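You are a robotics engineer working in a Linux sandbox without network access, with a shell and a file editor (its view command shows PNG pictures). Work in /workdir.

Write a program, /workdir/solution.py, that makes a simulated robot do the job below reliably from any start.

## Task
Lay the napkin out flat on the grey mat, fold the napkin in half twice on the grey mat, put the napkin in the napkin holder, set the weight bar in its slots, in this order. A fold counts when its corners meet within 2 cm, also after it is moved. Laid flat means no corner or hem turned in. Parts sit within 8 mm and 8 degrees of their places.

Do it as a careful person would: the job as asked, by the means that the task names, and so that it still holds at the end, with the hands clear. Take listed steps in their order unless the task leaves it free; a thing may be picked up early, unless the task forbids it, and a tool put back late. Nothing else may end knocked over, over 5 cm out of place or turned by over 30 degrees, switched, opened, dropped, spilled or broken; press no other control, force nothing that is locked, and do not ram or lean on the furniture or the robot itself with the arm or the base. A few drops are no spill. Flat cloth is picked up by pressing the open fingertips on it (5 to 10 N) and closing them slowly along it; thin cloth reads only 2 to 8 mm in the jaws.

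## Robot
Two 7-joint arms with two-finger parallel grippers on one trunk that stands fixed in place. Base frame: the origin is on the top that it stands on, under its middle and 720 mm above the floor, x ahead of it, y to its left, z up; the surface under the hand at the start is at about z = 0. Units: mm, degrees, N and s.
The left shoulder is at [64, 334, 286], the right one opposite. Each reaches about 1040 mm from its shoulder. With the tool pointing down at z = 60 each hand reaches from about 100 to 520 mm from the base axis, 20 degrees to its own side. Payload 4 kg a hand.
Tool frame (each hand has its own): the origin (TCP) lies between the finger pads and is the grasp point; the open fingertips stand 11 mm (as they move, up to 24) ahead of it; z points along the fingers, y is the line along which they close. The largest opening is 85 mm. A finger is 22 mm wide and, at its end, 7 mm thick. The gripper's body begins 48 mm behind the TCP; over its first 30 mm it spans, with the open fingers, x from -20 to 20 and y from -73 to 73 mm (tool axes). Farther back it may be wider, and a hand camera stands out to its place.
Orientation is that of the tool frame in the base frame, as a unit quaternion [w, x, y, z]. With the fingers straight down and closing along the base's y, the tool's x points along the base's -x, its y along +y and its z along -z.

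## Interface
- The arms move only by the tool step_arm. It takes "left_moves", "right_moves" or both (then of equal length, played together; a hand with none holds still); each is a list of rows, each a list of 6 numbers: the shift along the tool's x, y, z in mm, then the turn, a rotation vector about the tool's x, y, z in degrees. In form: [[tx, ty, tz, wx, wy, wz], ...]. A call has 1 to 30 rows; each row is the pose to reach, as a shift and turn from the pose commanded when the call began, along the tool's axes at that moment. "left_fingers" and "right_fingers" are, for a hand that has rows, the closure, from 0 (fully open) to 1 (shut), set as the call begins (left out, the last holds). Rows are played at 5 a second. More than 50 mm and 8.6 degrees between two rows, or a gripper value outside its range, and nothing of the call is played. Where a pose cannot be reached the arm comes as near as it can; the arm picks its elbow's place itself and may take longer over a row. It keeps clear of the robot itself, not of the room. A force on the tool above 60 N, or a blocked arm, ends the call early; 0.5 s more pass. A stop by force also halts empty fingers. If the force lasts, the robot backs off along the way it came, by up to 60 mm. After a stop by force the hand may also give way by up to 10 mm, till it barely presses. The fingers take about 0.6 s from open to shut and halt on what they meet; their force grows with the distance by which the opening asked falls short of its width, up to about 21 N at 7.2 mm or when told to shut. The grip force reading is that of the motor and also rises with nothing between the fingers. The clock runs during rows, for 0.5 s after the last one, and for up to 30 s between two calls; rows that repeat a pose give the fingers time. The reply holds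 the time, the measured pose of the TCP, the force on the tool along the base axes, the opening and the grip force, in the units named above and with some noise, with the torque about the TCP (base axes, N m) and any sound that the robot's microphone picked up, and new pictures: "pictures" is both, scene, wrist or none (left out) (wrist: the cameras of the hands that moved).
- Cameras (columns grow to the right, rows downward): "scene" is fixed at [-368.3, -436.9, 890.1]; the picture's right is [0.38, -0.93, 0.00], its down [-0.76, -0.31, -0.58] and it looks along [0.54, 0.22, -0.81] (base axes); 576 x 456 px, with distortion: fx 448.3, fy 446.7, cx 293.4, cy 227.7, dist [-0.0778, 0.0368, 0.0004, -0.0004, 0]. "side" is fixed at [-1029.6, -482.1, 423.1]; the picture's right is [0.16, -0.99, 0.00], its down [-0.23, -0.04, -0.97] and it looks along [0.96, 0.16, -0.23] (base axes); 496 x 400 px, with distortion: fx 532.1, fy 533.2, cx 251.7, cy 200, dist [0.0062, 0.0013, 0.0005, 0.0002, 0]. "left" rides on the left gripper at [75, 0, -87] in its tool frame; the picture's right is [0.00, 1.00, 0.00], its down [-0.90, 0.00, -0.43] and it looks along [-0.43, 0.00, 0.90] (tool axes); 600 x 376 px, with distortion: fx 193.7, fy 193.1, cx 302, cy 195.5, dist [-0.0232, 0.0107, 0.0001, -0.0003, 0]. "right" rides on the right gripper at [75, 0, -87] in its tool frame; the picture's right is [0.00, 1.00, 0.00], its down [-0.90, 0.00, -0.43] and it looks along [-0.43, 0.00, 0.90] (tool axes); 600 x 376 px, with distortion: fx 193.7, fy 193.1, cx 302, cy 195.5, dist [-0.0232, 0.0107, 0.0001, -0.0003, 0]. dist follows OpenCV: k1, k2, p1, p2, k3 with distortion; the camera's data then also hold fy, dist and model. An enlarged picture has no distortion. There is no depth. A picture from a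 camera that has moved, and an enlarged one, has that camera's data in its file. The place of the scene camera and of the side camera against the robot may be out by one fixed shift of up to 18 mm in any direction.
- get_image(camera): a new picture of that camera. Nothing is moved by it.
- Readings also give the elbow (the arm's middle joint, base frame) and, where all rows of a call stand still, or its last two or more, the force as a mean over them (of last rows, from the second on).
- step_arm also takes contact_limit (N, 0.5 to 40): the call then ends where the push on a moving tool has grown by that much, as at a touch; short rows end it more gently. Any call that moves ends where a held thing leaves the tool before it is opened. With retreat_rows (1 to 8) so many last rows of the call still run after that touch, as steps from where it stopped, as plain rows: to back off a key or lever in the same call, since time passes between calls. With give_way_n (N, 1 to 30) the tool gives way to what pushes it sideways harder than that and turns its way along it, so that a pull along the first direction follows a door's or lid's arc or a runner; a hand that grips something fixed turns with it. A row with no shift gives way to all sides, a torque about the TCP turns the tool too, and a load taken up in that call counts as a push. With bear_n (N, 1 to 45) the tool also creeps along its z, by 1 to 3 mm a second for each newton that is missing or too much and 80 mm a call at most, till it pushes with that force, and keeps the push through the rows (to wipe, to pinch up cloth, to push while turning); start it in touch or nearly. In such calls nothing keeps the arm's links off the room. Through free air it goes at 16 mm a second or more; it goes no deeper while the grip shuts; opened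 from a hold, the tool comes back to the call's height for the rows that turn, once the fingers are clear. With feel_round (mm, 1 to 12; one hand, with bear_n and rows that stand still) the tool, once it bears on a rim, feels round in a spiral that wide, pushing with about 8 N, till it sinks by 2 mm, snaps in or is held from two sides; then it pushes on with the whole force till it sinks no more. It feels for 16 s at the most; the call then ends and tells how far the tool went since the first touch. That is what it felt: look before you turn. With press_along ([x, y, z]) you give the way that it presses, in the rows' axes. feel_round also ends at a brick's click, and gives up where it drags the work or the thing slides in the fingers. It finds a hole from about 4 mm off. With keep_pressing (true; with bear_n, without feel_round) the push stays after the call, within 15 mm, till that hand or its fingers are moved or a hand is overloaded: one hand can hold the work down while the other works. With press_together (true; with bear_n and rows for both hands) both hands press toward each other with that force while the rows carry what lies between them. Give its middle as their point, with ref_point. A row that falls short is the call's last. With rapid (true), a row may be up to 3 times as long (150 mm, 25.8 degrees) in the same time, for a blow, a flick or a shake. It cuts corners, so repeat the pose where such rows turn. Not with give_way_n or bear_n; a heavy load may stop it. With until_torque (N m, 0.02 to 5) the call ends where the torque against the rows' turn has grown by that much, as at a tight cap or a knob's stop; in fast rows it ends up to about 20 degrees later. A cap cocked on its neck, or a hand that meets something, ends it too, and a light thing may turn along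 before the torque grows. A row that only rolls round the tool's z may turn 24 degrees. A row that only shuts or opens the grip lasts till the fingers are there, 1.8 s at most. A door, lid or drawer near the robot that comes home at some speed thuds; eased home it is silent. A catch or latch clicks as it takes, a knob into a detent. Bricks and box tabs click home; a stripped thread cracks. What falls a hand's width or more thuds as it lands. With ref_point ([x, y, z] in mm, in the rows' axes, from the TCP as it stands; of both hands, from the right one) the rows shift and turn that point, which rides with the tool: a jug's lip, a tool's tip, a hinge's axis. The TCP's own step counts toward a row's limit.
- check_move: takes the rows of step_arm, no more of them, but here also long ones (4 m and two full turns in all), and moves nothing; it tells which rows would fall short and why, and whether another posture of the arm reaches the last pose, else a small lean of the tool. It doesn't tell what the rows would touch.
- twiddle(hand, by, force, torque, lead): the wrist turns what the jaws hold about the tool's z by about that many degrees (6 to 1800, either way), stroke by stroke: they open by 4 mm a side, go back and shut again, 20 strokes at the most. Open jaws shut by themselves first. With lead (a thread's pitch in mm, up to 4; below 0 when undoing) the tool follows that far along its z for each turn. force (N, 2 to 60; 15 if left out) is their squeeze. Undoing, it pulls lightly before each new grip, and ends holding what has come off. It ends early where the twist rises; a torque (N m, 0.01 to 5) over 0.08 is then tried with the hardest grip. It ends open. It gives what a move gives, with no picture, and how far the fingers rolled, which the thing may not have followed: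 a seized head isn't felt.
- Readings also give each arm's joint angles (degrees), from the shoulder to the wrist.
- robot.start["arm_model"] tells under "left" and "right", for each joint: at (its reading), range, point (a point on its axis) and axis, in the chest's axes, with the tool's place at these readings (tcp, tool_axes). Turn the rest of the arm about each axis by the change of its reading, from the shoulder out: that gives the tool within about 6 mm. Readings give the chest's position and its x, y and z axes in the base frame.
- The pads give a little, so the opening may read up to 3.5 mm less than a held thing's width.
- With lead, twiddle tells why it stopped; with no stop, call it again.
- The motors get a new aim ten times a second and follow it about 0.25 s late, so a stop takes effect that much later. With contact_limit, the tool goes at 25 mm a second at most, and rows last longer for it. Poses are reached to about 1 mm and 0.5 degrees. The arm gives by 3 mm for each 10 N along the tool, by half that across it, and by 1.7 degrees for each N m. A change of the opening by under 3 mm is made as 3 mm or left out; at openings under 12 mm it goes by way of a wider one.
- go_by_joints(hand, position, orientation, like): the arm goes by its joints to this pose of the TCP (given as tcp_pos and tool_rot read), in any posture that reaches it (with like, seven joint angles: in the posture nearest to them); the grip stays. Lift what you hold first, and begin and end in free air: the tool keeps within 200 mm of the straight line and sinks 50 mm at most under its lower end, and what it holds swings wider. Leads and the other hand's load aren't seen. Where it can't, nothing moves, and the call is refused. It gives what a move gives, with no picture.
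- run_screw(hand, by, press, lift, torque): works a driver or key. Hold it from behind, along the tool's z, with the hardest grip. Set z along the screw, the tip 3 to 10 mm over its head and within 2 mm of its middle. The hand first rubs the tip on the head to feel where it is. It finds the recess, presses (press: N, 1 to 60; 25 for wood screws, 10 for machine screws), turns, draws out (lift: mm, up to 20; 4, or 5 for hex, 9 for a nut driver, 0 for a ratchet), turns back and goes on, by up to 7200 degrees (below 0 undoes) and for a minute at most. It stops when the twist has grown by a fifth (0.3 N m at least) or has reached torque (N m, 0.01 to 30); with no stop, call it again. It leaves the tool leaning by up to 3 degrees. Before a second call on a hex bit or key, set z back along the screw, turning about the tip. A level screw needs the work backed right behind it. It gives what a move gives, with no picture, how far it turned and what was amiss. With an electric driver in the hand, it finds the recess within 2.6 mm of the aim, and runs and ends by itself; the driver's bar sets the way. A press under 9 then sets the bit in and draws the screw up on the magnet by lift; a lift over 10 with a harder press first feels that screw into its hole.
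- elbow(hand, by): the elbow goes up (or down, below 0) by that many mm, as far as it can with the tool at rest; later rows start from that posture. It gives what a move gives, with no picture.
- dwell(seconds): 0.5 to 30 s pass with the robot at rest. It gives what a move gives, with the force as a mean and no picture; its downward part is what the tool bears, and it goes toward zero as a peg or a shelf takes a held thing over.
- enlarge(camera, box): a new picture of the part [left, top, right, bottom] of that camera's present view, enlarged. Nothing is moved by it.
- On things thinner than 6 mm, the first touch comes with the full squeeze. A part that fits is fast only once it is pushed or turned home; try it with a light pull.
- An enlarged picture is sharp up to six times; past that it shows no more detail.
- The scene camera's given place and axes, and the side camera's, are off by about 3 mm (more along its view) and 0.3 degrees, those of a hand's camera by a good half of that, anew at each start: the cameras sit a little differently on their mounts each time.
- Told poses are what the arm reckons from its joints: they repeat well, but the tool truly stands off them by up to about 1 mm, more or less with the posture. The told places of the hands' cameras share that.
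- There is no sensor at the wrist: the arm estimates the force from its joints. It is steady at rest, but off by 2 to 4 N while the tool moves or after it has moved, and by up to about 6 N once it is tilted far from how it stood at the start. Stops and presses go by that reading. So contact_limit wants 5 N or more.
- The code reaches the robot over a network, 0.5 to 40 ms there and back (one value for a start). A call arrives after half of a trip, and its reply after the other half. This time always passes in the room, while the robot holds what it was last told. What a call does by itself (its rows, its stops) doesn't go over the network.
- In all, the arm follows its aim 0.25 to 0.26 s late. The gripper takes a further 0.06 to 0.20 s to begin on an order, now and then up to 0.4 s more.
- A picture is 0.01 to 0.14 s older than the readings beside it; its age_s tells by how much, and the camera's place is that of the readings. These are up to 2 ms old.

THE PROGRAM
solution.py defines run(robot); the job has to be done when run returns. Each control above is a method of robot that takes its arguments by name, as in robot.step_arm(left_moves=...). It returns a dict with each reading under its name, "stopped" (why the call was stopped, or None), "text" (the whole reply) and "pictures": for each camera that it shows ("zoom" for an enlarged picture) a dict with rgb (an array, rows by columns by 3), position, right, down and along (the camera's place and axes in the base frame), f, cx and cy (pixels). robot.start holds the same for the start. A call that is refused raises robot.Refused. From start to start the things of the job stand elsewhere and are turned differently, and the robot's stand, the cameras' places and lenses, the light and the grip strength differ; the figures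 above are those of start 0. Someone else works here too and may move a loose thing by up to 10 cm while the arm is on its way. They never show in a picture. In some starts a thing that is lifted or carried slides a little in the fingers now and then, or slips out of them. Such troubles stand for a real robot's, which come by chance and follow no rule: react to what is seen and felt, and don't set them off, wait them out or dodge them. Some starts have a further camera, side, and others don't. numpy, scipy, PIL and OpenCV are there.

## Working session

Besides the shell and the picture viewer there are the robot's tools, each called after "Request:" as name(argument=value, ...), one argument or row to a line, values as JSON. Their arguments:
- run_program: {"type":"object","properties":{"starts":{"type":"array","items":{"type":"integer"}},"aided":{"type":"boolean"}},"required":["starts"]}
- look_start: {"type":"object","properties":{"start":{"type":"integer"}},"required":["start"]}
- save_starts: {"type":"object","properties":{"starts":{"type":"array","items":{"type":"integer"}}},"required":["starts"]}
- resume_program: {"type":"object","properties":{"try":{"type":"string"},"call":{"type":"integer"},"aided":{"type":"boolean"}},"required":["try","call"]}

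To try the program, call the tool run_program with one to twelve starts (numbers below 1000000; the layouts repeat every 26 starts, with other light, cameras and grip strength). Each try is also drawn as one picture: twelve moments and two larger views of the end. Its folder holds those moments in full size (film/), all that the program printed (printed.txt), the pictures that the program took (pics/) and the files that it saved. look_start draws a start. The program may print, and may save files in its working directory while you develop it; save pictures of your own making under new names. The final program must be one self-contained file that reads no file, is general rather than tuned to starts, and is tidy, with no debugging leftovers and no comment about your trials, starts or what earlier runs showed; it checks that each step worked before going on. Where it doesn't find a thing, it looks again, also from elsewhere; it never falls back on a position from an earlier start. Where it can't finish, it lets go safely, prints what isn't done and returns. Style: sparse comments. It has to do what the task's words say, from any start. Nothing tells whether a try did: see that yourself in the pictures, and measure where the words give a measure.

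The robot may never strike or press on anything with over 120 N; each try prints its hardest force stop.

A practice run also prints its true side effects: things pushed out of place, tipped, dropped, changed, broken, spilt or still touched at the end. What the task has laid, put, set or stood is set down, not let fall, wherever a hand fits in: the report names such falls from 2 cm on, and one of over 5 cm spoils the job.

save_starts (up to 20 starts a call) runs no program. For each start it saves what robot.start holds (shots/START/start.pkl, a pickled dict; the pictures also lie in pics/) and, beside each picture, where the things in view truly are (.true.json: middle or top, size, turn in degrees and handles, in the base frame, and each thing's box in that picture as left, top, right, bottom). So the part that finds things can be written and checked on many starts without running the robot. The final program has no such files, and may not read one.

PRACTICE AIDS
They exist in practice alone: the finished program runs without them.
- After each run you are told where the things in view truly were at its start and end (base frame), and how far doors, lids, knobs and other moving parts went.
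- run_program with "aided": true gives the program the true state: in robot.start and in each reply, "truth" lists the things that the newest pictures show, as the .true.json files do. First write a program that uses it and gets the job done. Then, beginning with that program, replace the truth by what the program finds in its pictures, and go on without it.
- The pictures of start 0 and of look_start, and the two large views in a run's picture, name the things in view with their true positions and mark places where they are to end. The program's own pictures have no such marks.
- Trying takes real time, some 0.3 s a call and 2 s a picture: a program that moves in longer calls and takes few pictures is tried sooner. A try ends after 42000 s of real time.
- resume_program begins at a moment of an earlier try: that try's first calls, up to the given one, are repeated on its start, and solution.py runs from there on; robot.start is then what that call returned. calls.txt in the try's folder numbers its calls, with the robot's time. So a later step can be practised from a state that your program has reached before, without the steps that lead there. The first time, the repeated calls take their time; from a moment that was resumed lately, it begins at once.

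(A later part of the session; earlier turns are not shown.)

```bash
cd /workdir && cat w/e10.py && wc -l src/*.py && cat mk.sh
```

```text
def run(robot):
    job = Job(robot); h = job.hands; job.holder = (np.array([100., -580.]), 0.)
    def show(tag):
        h.stay(['right'], pictures='wrist'); c = np.array(nap(h.now)['own_corners'], float)
        log('  S', tag, c[0].astype(int).tolist(), str((c[1:] - c[0]).astype(int).tolist()).replace(' ', ''), 'top', nap(h.now)['top_z'], 'spread %.0f' % max(np.linalg.norm(c[i] - c[j]) for i, j in combinations(range(4), 2)), h.tip('right').round(), h.force('right').round())
    def drag(p, steps, force):
        p = np.array(p, float); R = reachable('right', p, 0, free=True)
        h.move({'right': [(at(p, 60), R)]}, opening=0)
        floors = h.press({'right': (p, R)}, 0, force, 8.0); show('down')
        for d in steps:
            p = p + d; h.glide({'right': (p, R)}, 0, floors, pace=5); show(d)
        h.rise(['right'], 60); show('up')
    drag((150, -655), [(7, 0), (7, 0), (7, 0)], 4.0)
    drag((170, -655), [(-7, 0), (-7, 0), (-7, 0)], 4.0)
    drag((150, -655), [(7, 0), (7, 0), (7, 0)], 4.0)
    drag((165, -655), [(0, 6), (0, 6)], 4.0)
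    job.napkin_in_holder()
  176 src/a_core.py
  247 src/b_see.py
  108 src/c_hands.py
  367 src/d_job.py
  898 total
cd /workdir
if [ -n "$1" ]; then cat src/*.py w/dev.py > solution.py; [ -f "$1" ] && cat "$1" >> solution.py; else cat src/*.py > solution.py; fi
python3 -m py_compile solution.py && wc -l solution.py
```

Request:
resume_program(
  try="146_start4",
  call=120,
  aided=true,
)

```text
start 4: the program ran to its end; ended at 258 s after 50 calls; force stops 0; side effects: none; picture: runs/147_start4/film.png
truly, at the start (base frame, mm): napkin middle [215.0, -120.0, 10.0], its own corners [[74.0, 35.0, 1.0], [73.0, -244.0, 1.0], [212.0, -250.0, 13.0], [299.0, 17.0, 2.0]], 57% lying open; grey mat top [182.0, -180.0, 0.0], turned -90.0 degrees; napkin holder top [100.0, -580.0, 4.0], turned -90.0 degrees; weight bar middle [283.0, -641.0, 17.0], turned 79.0 degrees; napkin holder middle [100.0, -580.0, 21.0], turned -90.0 degrees
truly, at the end (base frame, mm): napkin middle [111.0, -581.0, 8.0], its own corners [[197.0, -657.0, 5.0], [204.0, -666.0, 10.0], [215.0, -668.0, 11.0], [201.0, -666.0, 5.0]], 28% lying open; grey mat top [182.0, -180.0, 0.0], turned -90.0 degrees; napkin holder top [100.0, -580.0, 4.0], turned -90.0 degrees; weight bar middle [283.0, -641.0, 17.0], turned 79.0 degrees; napkin holder middle [100.0, -580.0, 21.0], turned -90.0 degrees
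```

```bash
cd /workdir && grep "  S" runs/147*/log.txt; cat src/a_core.py src/b_see.py
```

```text
  S down [196, -657, 5] [[-17,-18,1],[14,-10,9],[4,-8,0]] top 29.0 spread 33 [ 151. -656.    7.] [-1.  1.  8.]
  S (7, 0) [197, -657, 4] [[-13,-18,3],[13,-10,11],[3,-8,1]] top 29.0 spread 28 [ 156. -656.    7.] [-4. -2.  5.]
  S (7, 0) [197, -657, 4] [[-6,-17,6],[14,-10,9],[3,-8,1]] top 29.0 spread 21 [ 163. -655.    7.] [-4. -1.  8.]
  S (7, 0) [197, -657, 4] [[2,-17,7],[16,-10,9],[5,-8,1]] top 31.0 spread 21 [ 171. -655.    7.] [-4. -1.  8.]
  S up [197, -657, 5] [[1,-14,5],[17,-11,5],[4,-8,0]] top 30.0 spread 21 [ 172. -654.   57.] [-0.  1. -0.]
  S down [197, -657, 4] [[1,-14,5],[17,-11,6],[4,-8,1]] top 30.0 spread 21 [ 170. -655.    7.] [ 0. -0.  7.]
  S (-7, 0) [197, -657, 4] [[-5,-15,7],[12,-11,10],[4,-8,1]] top 29.0 spread 19 [ 164. -656.    7.] [ 3. -1.  7.]
  S (-7, 0) [197, -657, 4] [[-13,-14,6],[9,-9,14],[3,-9,1]] top 29.0 spread 24 [ 156. -655.    7.] [3. 1. 4.]
  S (-7, 0) [196, -657, 5] [[-20,-13,8],[12,-7,15],[4,-9,0]] top 29.0 spread 33 [ 149. -654.    7.] [4. 0. 6.]
  S up [196, -657, 5] [[-9,-17,8],[14,-9,13],[4,-9,0]] top 29.0 spread 25 [ 147. -654.   58.] [-1. -0. -2.]
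  S down [196, -657, 5] [[-8,-17,5],[14,-11,11],[4,-9,0]] top 29.0 spread 24 [ 150. -655.    7.] [-0. -1.  3.]
  S (7, 0) [197, -657, 5] [[-4,-17,7],[14,-11,9],[4,-9,0]] top 29.0 spread 20 [ 157. -655.    7.] [-1. -1.  3.]
  S (7, 0) [197, -657, 4] [[2,-17,7],[17,-10,11],[4,-9,1]] top 32.0 spread 23 [ 164. -655.    7.] [-2. -0.  1.]
  S (7, 0) [197, -657, 4] [[11,-16,5],[17,-11,7],[4,-9,1]] top 38.0 spread 21 [ 171. -655.    7.] [-2. -0.  2.]
  S up [197, -657, 5] [[7,-13,5],[17,-11,7],[4,-9,0]] top 32.0 spread 21 [ 171. -655.   59.] [-1.  0. -3.]
  S down [197, -657, 4] [[7,-13,7],[18,-11,8],[4,-9,1]] top 32.0 spread 23 [ 165. -655.    7.] [-1.  0.  4.]
  S (0, 6) [197, -657, 4] [[7,-8,7],[18,-11,7],[4,-9,1]] top 30.0 spread 22 [ 165. -649.    7.] [-0. -2.  3.]
  S (0, 6) [197, -657, 4] [[7,-2,6],[18,-11,7],[4,-8,1]] top 30.0 spread 22 [ 165. -643.    7.] [ 1. -3.  2.]
  S up [197, -657, 5] [[7,-9,5],[18,-11,6],[4,-9,0]] top 30.0 spread 22 [ 165. -643.   59.] [-0. -1. -1.]
"""Lay a napkin flat, fold it twice, put it in its holder and set the weight bar on it."""
from itertools import combinations

import cv2
import numpy as np
from scipy.spatial.transform import Rotation

HANDS = ('left', 'right')
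TIP = 24.0                                 # shut fingertips ahead of the TCP
WRIST = 333.0                              # wrist behind the shut fingertips
CAMERA = np.array([75.0, 0.0, -87.0])      # hand camera in the tool frame
OPENING = 85.0
BASES = {'left': np.array([60.0, 330.0]), 'right': np.array([60.0, -330.0])}
BASE_RADIUS = 46.0                         # of the arms' feet and of the trunk's foot
HOVER = 75.0

SIDE = 375.0                               # of the napkin
BITE, INSET = 31.0, 7.5                    # cloth gathered at a corner; fingers' middle from the side hem
DEPTH = 31.0                               # of a grip on the faces of the cloth
STAGGER = 6.0                              # of the first fold's layers; the second fold takes it up
MAT = [(0, 230, 260)]                      # shapes seen from above, as boxes: offset, half length, half width
HOLDER = [(0, 117.5, 117.5)]
BAR = [(-68, 54, 5), (68, 54, 5), (-124.7, 3.3, 14), (124.7, 3.3, 14)]
BAR_END = [(0, 3.3, 14)]
KNOB = [(0, 11, 11)]
RIM, POSTS = 20.0, 42.0                    # heights of the holder


class Failed(Exception):
    pass


def unit(v):
    v = np.asarray(v, float)
    return v / max(np.linalg.norm(v), 1e-9)


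def heading(v):
    return float(np.degrees(np.arctan2(v[1], v[0])))


def direction(degrees):
    return np.array([np.cos(np.radians(degrees)), np.sin(np.radians(degrees))])


def left_of(v):
    return np.array([-v[1], v[0]])


def wrap(degrees, low, period=180.0):
    return (degrees - low) % period + low


def at(p, z):
    return np.array([p[0], p[1], z], float)


def each(value, hand):
    return value[hand] if isinstance(value, dict) else value


def tool(yaw, toward=180.0, lean=0.0):
    """Fingers down, closing along the heading yaw + 90, their tips swung to the heading `toward`."""
    axis = at(-left_of(direction(toward)), 0)
    turn = Rotation.from_rotvec(axis * lean, degrees=True) * Rotation.from_euler('z', yaw, degrees=True)
    return turn.as_matrix() @ np.diag([-1.0, 1.0, -1.0])


def slanted(yaw=0.0):
    """The tool leaning so that its camera looks straight down."""
    return tool(yaw, yaw + 180, 25)


def reachable(hand, p, yaw, free=False):
    """The most upright tool that reaches p; unless free, it leans only about its closing axis."""
    out = np.asarray(p[:2]) - BASES[hand]
    back = unit(out) if free else direction(yaw) * np.sign(direction(yaw) @ out)
    for lean in range(0, 41):
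        if np.linalg.norm(out + back * WRIST * np.sin(np.radians(lean))) > 268:
            return tool(yaw, heading(-back), lean)
    return None


def touch_height(R, opening):
    """Height of the shut fingertips' place at which the fingers meet the table."""
    drawn_back = np.interp(opening, [0, 40, 50, 65, 85], [0, 0, 1.5, 5, 12])
    return 11 * abs(R[2, 0]) + (7 + opening / 2) * abs(R[2, 1]) + drawn_back * R[2, 2]


class Arms:
    """Moves the hands; a pose is (place of the shut fingertips, rotation matrix)."""

    def __init__(self, robot):
        self.robot = robot
        self.now = robot.start
        self.shut = dict.fromkeys(HANDS, False)

    def pose(self, hand):
        w, x, y, z = self.now[hand + '_tool_rot']
        R = Rotation.from_quat([x, y, z, w]).as_matrix()
        return np.array(self.now[hand + '_tcp_pos'], float) + TIP * R[:, 2], R

    def tip(self, hand):
        return self.pose(hand)[0]

    def width(self, hand):
        return self.now[hand + '_grip_width']

    def force(self, hand):
        return np.array(self.now[hand + '_wrist_force'], float)

    def step(self, rows, opening=None, **options):
        for hand, moves in rows.items():
            options[hand + '_moves'] = moves
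            if opening is not None:
                options[hand + '_fingers'] = float(1 - each(opening, hand) / OPENING)
                self.shut[hand] = each(opening, hand) == 0
        self.now = self.robot.step_arm(**options)
        stopped = self.now['stopped']
        if stopped and 'held thing' not in stopped and 'contact_limit' not in options:
            raise Failed('an arm was stopped: ' + stopped)
        return not stopped

    def stay(self, hands, rows=1, **options):
        return self.step({hand: [[0.0] * 6] * rows for hand in hands}, **options)

    def move(self, routes, pace=44.0, **options):
        """Takes each hand through its list of poses, in step with the other. False if it was stopped."""
        paths = {hand: [self.pose(hand)] for hand in routes}
        for leg in range(max(map(len, routes.values()))):
            legs, count = {}, 1
            for hand, route in routes.items():
                p0, R0 = paths[hand][-1]
                p1, R1 = route[min(leg, len(route) - 1)]
                turn = Rotation.from_matrix(R0.T @ R1).as_rotvec()
                legs[hand] = p0, p1 - p0, R0, turn
                count = max(count, np.linalg.norm(p1 - p0) / pace, np.degrees(np.linalg.norm(turn)) / 7.8)
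            count = int(np.ceil(count))
            for hand, (p0, shift, R0, turn) in legs.items():
                paths[hand] += [(p0 + shift * k / count, R0 @ Rotation.from_rotvec(turn * k / count).as_matrix())
                                for k in range(1, count + 1)]
        total = len(next(iter(paths.values())))
        for first in range(1, total, 30):
            rows = {hand: self.rows(hand, path[first:first + 30]) for hand, path in paths.items()}
            if not self.step(rows, **options):
                return False
            if any(np.linalg.norm(self.tip(hand) - path[:first + 30][-1][0]) > 12 for hand, path in paths.items()):
                raise Failed('an arm could not reach its place')
        return True

    def rows(self, hand, path):
        p0, R0 = self.pose(hand)
        return [[*map(float, R0.T @ (p - TIP * R[:, 2] - p0 + TIP * R0[:, 2])),
                 *map(float, Rotation.from_matrix(R0.T @ R).as_rotvec(degrees=True))] for p, R in path]

    def swing(self, hand, pose, like):
        """Goes to a pose by the joints, in the posture nearest to the given angles."""
        p, R = pose
        x, y, z, w = map(float, Rotation.from_matrix(R).as_quat())
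        self.now = self.robot.go_by_joints(hand=hand, position=list(map(float, p - TIP * R[:, 2])), orientation=[w, x, y, z], like=like)
        if self.now['stopped']:
            raise Failed('an arm was stopped: ' + self.now['stopped'])

    def raise_elbows(self):
        for hand in HANDS:
            if abs(self.now[hand + '_joint angles'][2]) > 55:
                self.now = self.robot.elbow(hand=hand, by=300)

    def shift(self, shifts, **options):
        return self.move({hand: [(self.tip(hand) + d, self.pose(hand)[1])] for hand, d in shifts.items()}, **options)


def camera_pose(place, R):
    return np.asarray(place, float) - R @ CAMERA + TIP * R[:, 2], R


def project(picture, points):
    axes = np.array([picture['right'], picture['down'], picture['along']], float)
    q = (np.asarray(points, float) - picture['position']) @ axes.T
    x, y = (q[..., i] / np.maximum(q[..., 2], 1e-3) for i in (0, 1))
    if picture.get('dist') is not None:
        k1, k2, p1, p2, k3 = picture['dist']
        r2 = np.minimum(x * x + y * y, 6.0)
        k = 1 + r2 * (k1 + r2 * (k2 + r2 * k3))
        x, y = (x * k + 2 * p1 * x * y + p2 * (r2 + 2 * x * x), y * k + p1 * (r2 + 2 * y * y) + 2 * p2 * x * y)
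    return np.stack([picture['cx'] + picture['f'] * x, picture['cy'] + picture.get('fy', picture['f']) * y], -1)


def disc(radius):
    return cv2.getStructuringElement(cv2.MORPH_ELLIPSE, (2 * int(radius) + 1,) * 2)


def opened(mask, radius):
    return cv2.morphologyEx(mask.astype(np.uint8), cv2.MORPH_OPEN, disc(radius)) > 0


def closed(mask, radius):
    return cv2.morphologyEx(mask.astype(np.uint8), cv2.MORPH_CLOSE, disc(radius)) > 0


def grown(mask, radius):
    return cv2.dilate(mask.astype(np.uint8), disc(radius)) > 0


def largest(mask):
    count, labels, stats, _ = cv2.connectedComponentsWithStats(mask.astype(np.uint8))
    return labels == 1 + np.argmax(stats[1:, cv2.CC_STAT_AREA]) if count > 1 else mask


class Plan:
    """A picture redrawn as seen from straight above, on a level plane; rows run along x, columns along y."""

    def __init__(self, picture, low, high, z=0.0, cell=1.5, fingers=False):
        self.low, self.cell = np.array(low, float), cell
        x, y = np.meshgrid(np.arange(low[0], high[0], cell), np.arange(low[1], high[1], cell), indexing='ij')
        self.xy = np.stack([x, y], -1)
        uv = project(picture, np.stack([x, y, np.full_like(x, z)], -1)).astype(np.float32)
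        height, width = picture['rgb'].shape[:2]
        self.seen = self.clear = (uv > 1).all(-1) & (uv < [width - 2, height - 2]).all(-1)
        if fingers:
            u, v = (uv - [picture['cx'], picture['cy']]).transpose(2, 0, 1) / picture['f']
            self.clear = self.seen & ((v < 0.05) | (np.abs(u) > 0.6 + v))
        self.rgb = cv2.remap(np.asarray(picture['rgb'], np.float32), uv[..., 0], uv[..., 1], cv2.INTER_LINEAR,
                             borderMode=cv2.BORDER_REPLICATE) + 4

    def outline(self, mask):
        contours, _ = cv2.findContours(mask.astype(np.uint8), cv2.RETR_EXTERNAL, cv2.CHAIN_APPROX_NONE)
        return max(contours, key=len)[:, 0, ::-1] * self.cell + self.low

    def wood(self):
        """About one on the wooden top, about zero on everything grey, black or red."""
        yellow = cv2.GaussianBlur(self.rgb[..., 1] - self.rgb[..., 2], (0, 0), 0.7)
        low, high = np.percentile(yellow[self.seen], (15, 92))
        return np.clip((yellow - low) / max(high - low, 10), 0, 0.8) / 0.8

    def match(self, values, boxes, yaws, where=True):
        """Score, place and heading at which a shape stands out best; a box is (offset, half length, half width)."""
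        half = int((max(np.hypot(abs(offset) + a, b) for offset, a, b in boxes) + 10) / self.cell)
        grid = np.stack(np.mgrid[-half:half + 1, -half:half + 1], -1).astype(np.float32) * self.cell
        best = (-np.inf, None, None)
        for yaw in yaws:
            u, v = grid @ direction(yaw), grid @ left_of(direction(yaw))
            inside = np.max([np.minimum(a - abs(u - offset), b - abs(v)) for offset, a, b in boxes], 0)
            shape = np.clip(inside / self.cell + 0.5, 0, 1).astype(np.float32)
            kernel = shape - cv2.GaussianBlur(shape, (0, 0), 5 / self.cell)
            score = cv2.filter2D(values.astype(np.float32), -1, kernel / (kernel * shape).sum())
            score = np.where(where, score, -1)
            index = np.unravel_index(np.argmax(score), score.shape)
            if score[index] > best[0]:
                best = float(score[index]), self.xy[index].copy(), float(yaw)
        return best

    def corner(self, mask, guess, outward, reach=45.0):
        """The mask's corner near a guess and the directions of its two hems, the clockwise one first."""
        contours, _ = cv2.findContours(mask.astype(np.uint8), cv2.RETR_EXTERNAL, cv2.CHAIN_APPROX_NONE)
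        cells = np.concatenate([np.zeros((0, 2), int)] + [c[:, 0, ::-1] for c in contours if len(c) > 80])
        points = cells[~grown(~self.clear, 5 / self.cell)[tuple(cells.T)]] * self.cell + self.low
        near = points[np.linalg.norm(points - guess, axis=1) < reach]
        if len(near) < 20:
            return None
        tip = near[np.argmax(near @ outward)]
        away = np.linalg.norm(points - tip, axis=1)
        lines = []
        for side in (1, -1):
            hem = points[(away > 7) & (away < 36) & (side * (points - tip) @ left_of(outward) > 0)]
            if len(hem) < 10:
                return None
            line = cv2.fitLine(hem.astype(np.float32), cv2.DIST_HUBER, 1.0, 0.01, 0.01)[:, 0].astype(float)
            lines.append((line[2:], line[:2] * np.sign(line[:2] @ (line[2:] - tip))))
        (a, u), (b, v) = lines
        if abs(u @ v) > 0.6:
            return None
        crossing = a + np.linalg.solve(np.array([u, -v]).T, b - a)[0] * u
        return (crossing if np.linalg.norm(crossing - tip) < 8 else tip), u, v

    def edge(self, mask, p, way, half=6.0):
        """The point at which a line from p leaves the mask for good."""
        offsets = self.xy[mask] - p
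        along = offsets[np.abs(offsets @ left_of(way)) < half] @ way
        if len(along) < 30:
            raise Failed('the napkin is not where it was expected')
        return p + way * np.sort(along)[-int(half / self.cell)]

    def stripes(self):
        return opened(self.cloth() & ~self.red(), 1.5 / self.cell)

    def first_stripe(self, p, way):
        """How far from p the middle of the first stripe lies that crosses a line, or None."""
        offsets = self.xy[self.stripes()] - p
        along = offsets[(np.abs(offsets @ left_of(way)) < 8) & (offsets @ way > 22) & (offsets @ way < 75)] @ way
        if len(along) * self.cell ** 2 < 50:
            return None
        return np.median(along[along < np.percentile(along, 5) + 10])

    def stripe_ends(self, start):
        """Where the stripes that cross the row at x = start end or jump sideways, as they do at an upper hem."""
        _, labels = cv2.connectedComponents(self.stripes().astype(np.uint8))
        first, span, ends = int((start - self.low[0]) / self.cell), int(2.5 / self.cell), []
        for label in np.unique(labels[first])[1:]:
            stripe = (labels == label)[first:]
            rows = np.count_nonzero(stripe.any(1))
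            if rows * self.cell > 20:
                middle = (stripe[:rows] * self.xy[0, :, 1]).sum(1) / stripe[:rows].sum(1)
                jumps = np.abs(middle[2 * span:] - middle[:-2 * span])[:-span // 2]
                last = np.argmax(jumps) + span if jumps.max() > 3.5 else rows - 1
                ends.append((start + last * self.cell, middle[last - span]))
        return np.array(ends).reshape(-1, 2)

    def red(self):
        r, g, b = np.log(cv2.GaussianBlur(self.rgb, (0, 0), 0.7)).transpose(2, 0, 1)
        return (r + b - 2 * g > 0.26) & (r - g > 0.3) & (r > np.log(35)) & self.seen

    def cloth(self):
        """The red cloth together with its light stripes."""
        red = opened(self.red(), 1)
        if not red.any():
            return red
        r, g, b = cv2.GaussianBlur(self.rgb, (0, 0), 0.7).transpose(2, 0, 1).copy()
        spread = 6 / self.cell
        shade = cv2.GaussianBlur(r * red, (0, 0), spread) / (cv2.GaussianBlur(red.astype(np.float32), (0, 0), spread) + 1e-6)
        stripes = b > 1.2 * cv2.morphologyEx(b, cv2.MORPH_OPEN, disc(10 / self.cell))
        stripes &= grown(red, 10 / self.cell) & self.seen & (r > 0.88 * shade)
        inner = stripes & closed(red, 6 / self.cell)
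        stripes &= g / b < 1.07 * np.median((g / b)[inner if inner.any() else red])
        return opened(closed(red | stripes, 4.5 / self.cell), 4.5 / self.cell)


def solid(plan):
    return 1 - plan.wood()


def slender(plan):
    return cv2.morphologyEx(plan.wood(), cv2.MORPH_BLACKHAT, disc(10 / plan.cell))


def locate(picture, feature, boxes, z, low, high, yaws):
    """Finds a shape whose middle lies between two points, at first roughly and then finely."""
    size = max(np.hypot(abs(offset) + a, b) for offset, a, b in boxes) + 20
    for cell in (2.0, 0.8):
        plan = Plan(picture, np.subtract(low, size), np.add(high, size), z, cell)
        where = ((plan.xy >= low) & (plan.xy <= high)).all(-1)
        score, place, yaw = plan.match(feature(plan), boxes, yaws, where)
        low, high, yaws = place - 5, place + 5, yaw + np.arange(-1.5, 1.6, 0.25)
    return score, place, yaw


def polygon_area(points):
    x, y = points[..., 0], points[..., 1]
    return (x * np.roll(y, -1, -1) - y * np.roll(x, -1, -1)).sum(-1) / 2


class Cloth:
    """The napkin's outline. Corners go near-left, near-right, far-right, far-left; side i starts at corner i."""

    def __init__(self, plan, mask):
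        self.outline = plan.outline(mask)
        if polygon_area(self.outline) < 0:
            self.outline = self.outline[::-1]
        self.area = polygon_area(self.outline)
        self.contour = self.outline.astype(np.float32)
        hull = cv2.approxPolyDP(cv2.convexHull(self.contour), 2.0, True)[:, 0].astype(float)
        if len(hull) < 4:
            hull = cv2.convexHull(self.contour)[:, 0].astype(float)
        fours = hull[np.array(list(combinations(range(len(hull)), 4)))]
        four = fours[np.argmax(np.abs(polygon_area(fours)))]
        if polygon_area(four) < 0:
            four = four[::-1]
        sides = np.array([unit(v) for v in np.roll(four, -1, 0) - four])
        self.corners = np.roll(four, -np.argmax(np.roll(sides[:, 1], 2) - sides[:, 1]), 0)
        self.lengths = np.linalg.norm(np.roll(self.corners, -1, 0) - self.corners, axis=1)
        self.centre = self.corners.mean(0)
        self.square = np.array([self.sharp_corner(i) for i in range(4)])
        near_left, near_right, far_right, far_left = self.square
        self.far = unit(far_left + far_right - near_left - near_right - left_of(far_left + near_left - far_right - near_right))

    def measures(self, width, depth, slack, fill):
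        """Whether the outline is a rectangle of about that size."""
        diagonals = np.linalg.norm(self.corners[:2] - self.corners[2:], axis=1)
        return (np.all(np.abs(self.lengths - [width, depth] * 2) < slack) and np.ptp(diagonals) < 2 * slack
                and self.area > fill * width * depth)

    def middle(self):
        moments = cv2.moments(self.contour)
        return np.array([moments['m10'], moments['m01']]) / moments['m00']

    def side_points(self, i):
        a, b = (np.argmin(np.linalg.norm(self.outline - self.corners[k % 4], axis=1)) for k in (i, i + 1))
        return np.roll(self.outline, -a, 0)[:(b - a) % len(self.outline) + 1]

    def sharp_corner(self, i):
        """Where the two hems that meet at a corner cross."""
        lines = []
        for side in (i - 1, i):
            points = self.side_points(side)
            away = np.linalg.norm(points - self.corners[i], axis=1)
            points = points[(away > 10) & (away < 60)].astype(np.float32)
            if len(points) < 5:
                return self.corners[i]
            lines.append(cv2.fitLine(points, cv2.DIST_HUBER, 1.5, 0.01, 0.01)[:, 0].astype(float))
        a, b = lines
        t = np.linalg.lstsq(np.array([a[:2], -b[:2]]).T, b[2:] - a[2:], rcond=1e-2)[0]
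        crossing = a[2:] + t[0] * a[:2]
        return crossing if np.linalg.norm(crossing - self.corners[i]) < 15 else self.corners[i]

    def depth(self, p):
        """How far p lies inside the outline."""
        return cv2.pointPolygonTest(self.contour, (float(p[0]), float(p[1])), True)

    def inside(self, p, depth):
        """The first point from p toward the middle that lies so deep inside the outline."""
        way = unit(self.centre - p)
        for t in np.arange(0, np.linalg.norm(self.centre - p), 2.0):
            if self.depth(p + t * way) >= depth:
                return p + t * way
        return self.centre

    def hem(self, corner, side, reach=70.0):
        """The direction in which a side leaves one of its corners."""
        points = self.side_points(side)
        near = np.linalg.norm(points - self.corners[corner], axis=1) < reach
        return unit(points[near].mean(0) - self.corners[corner])
```

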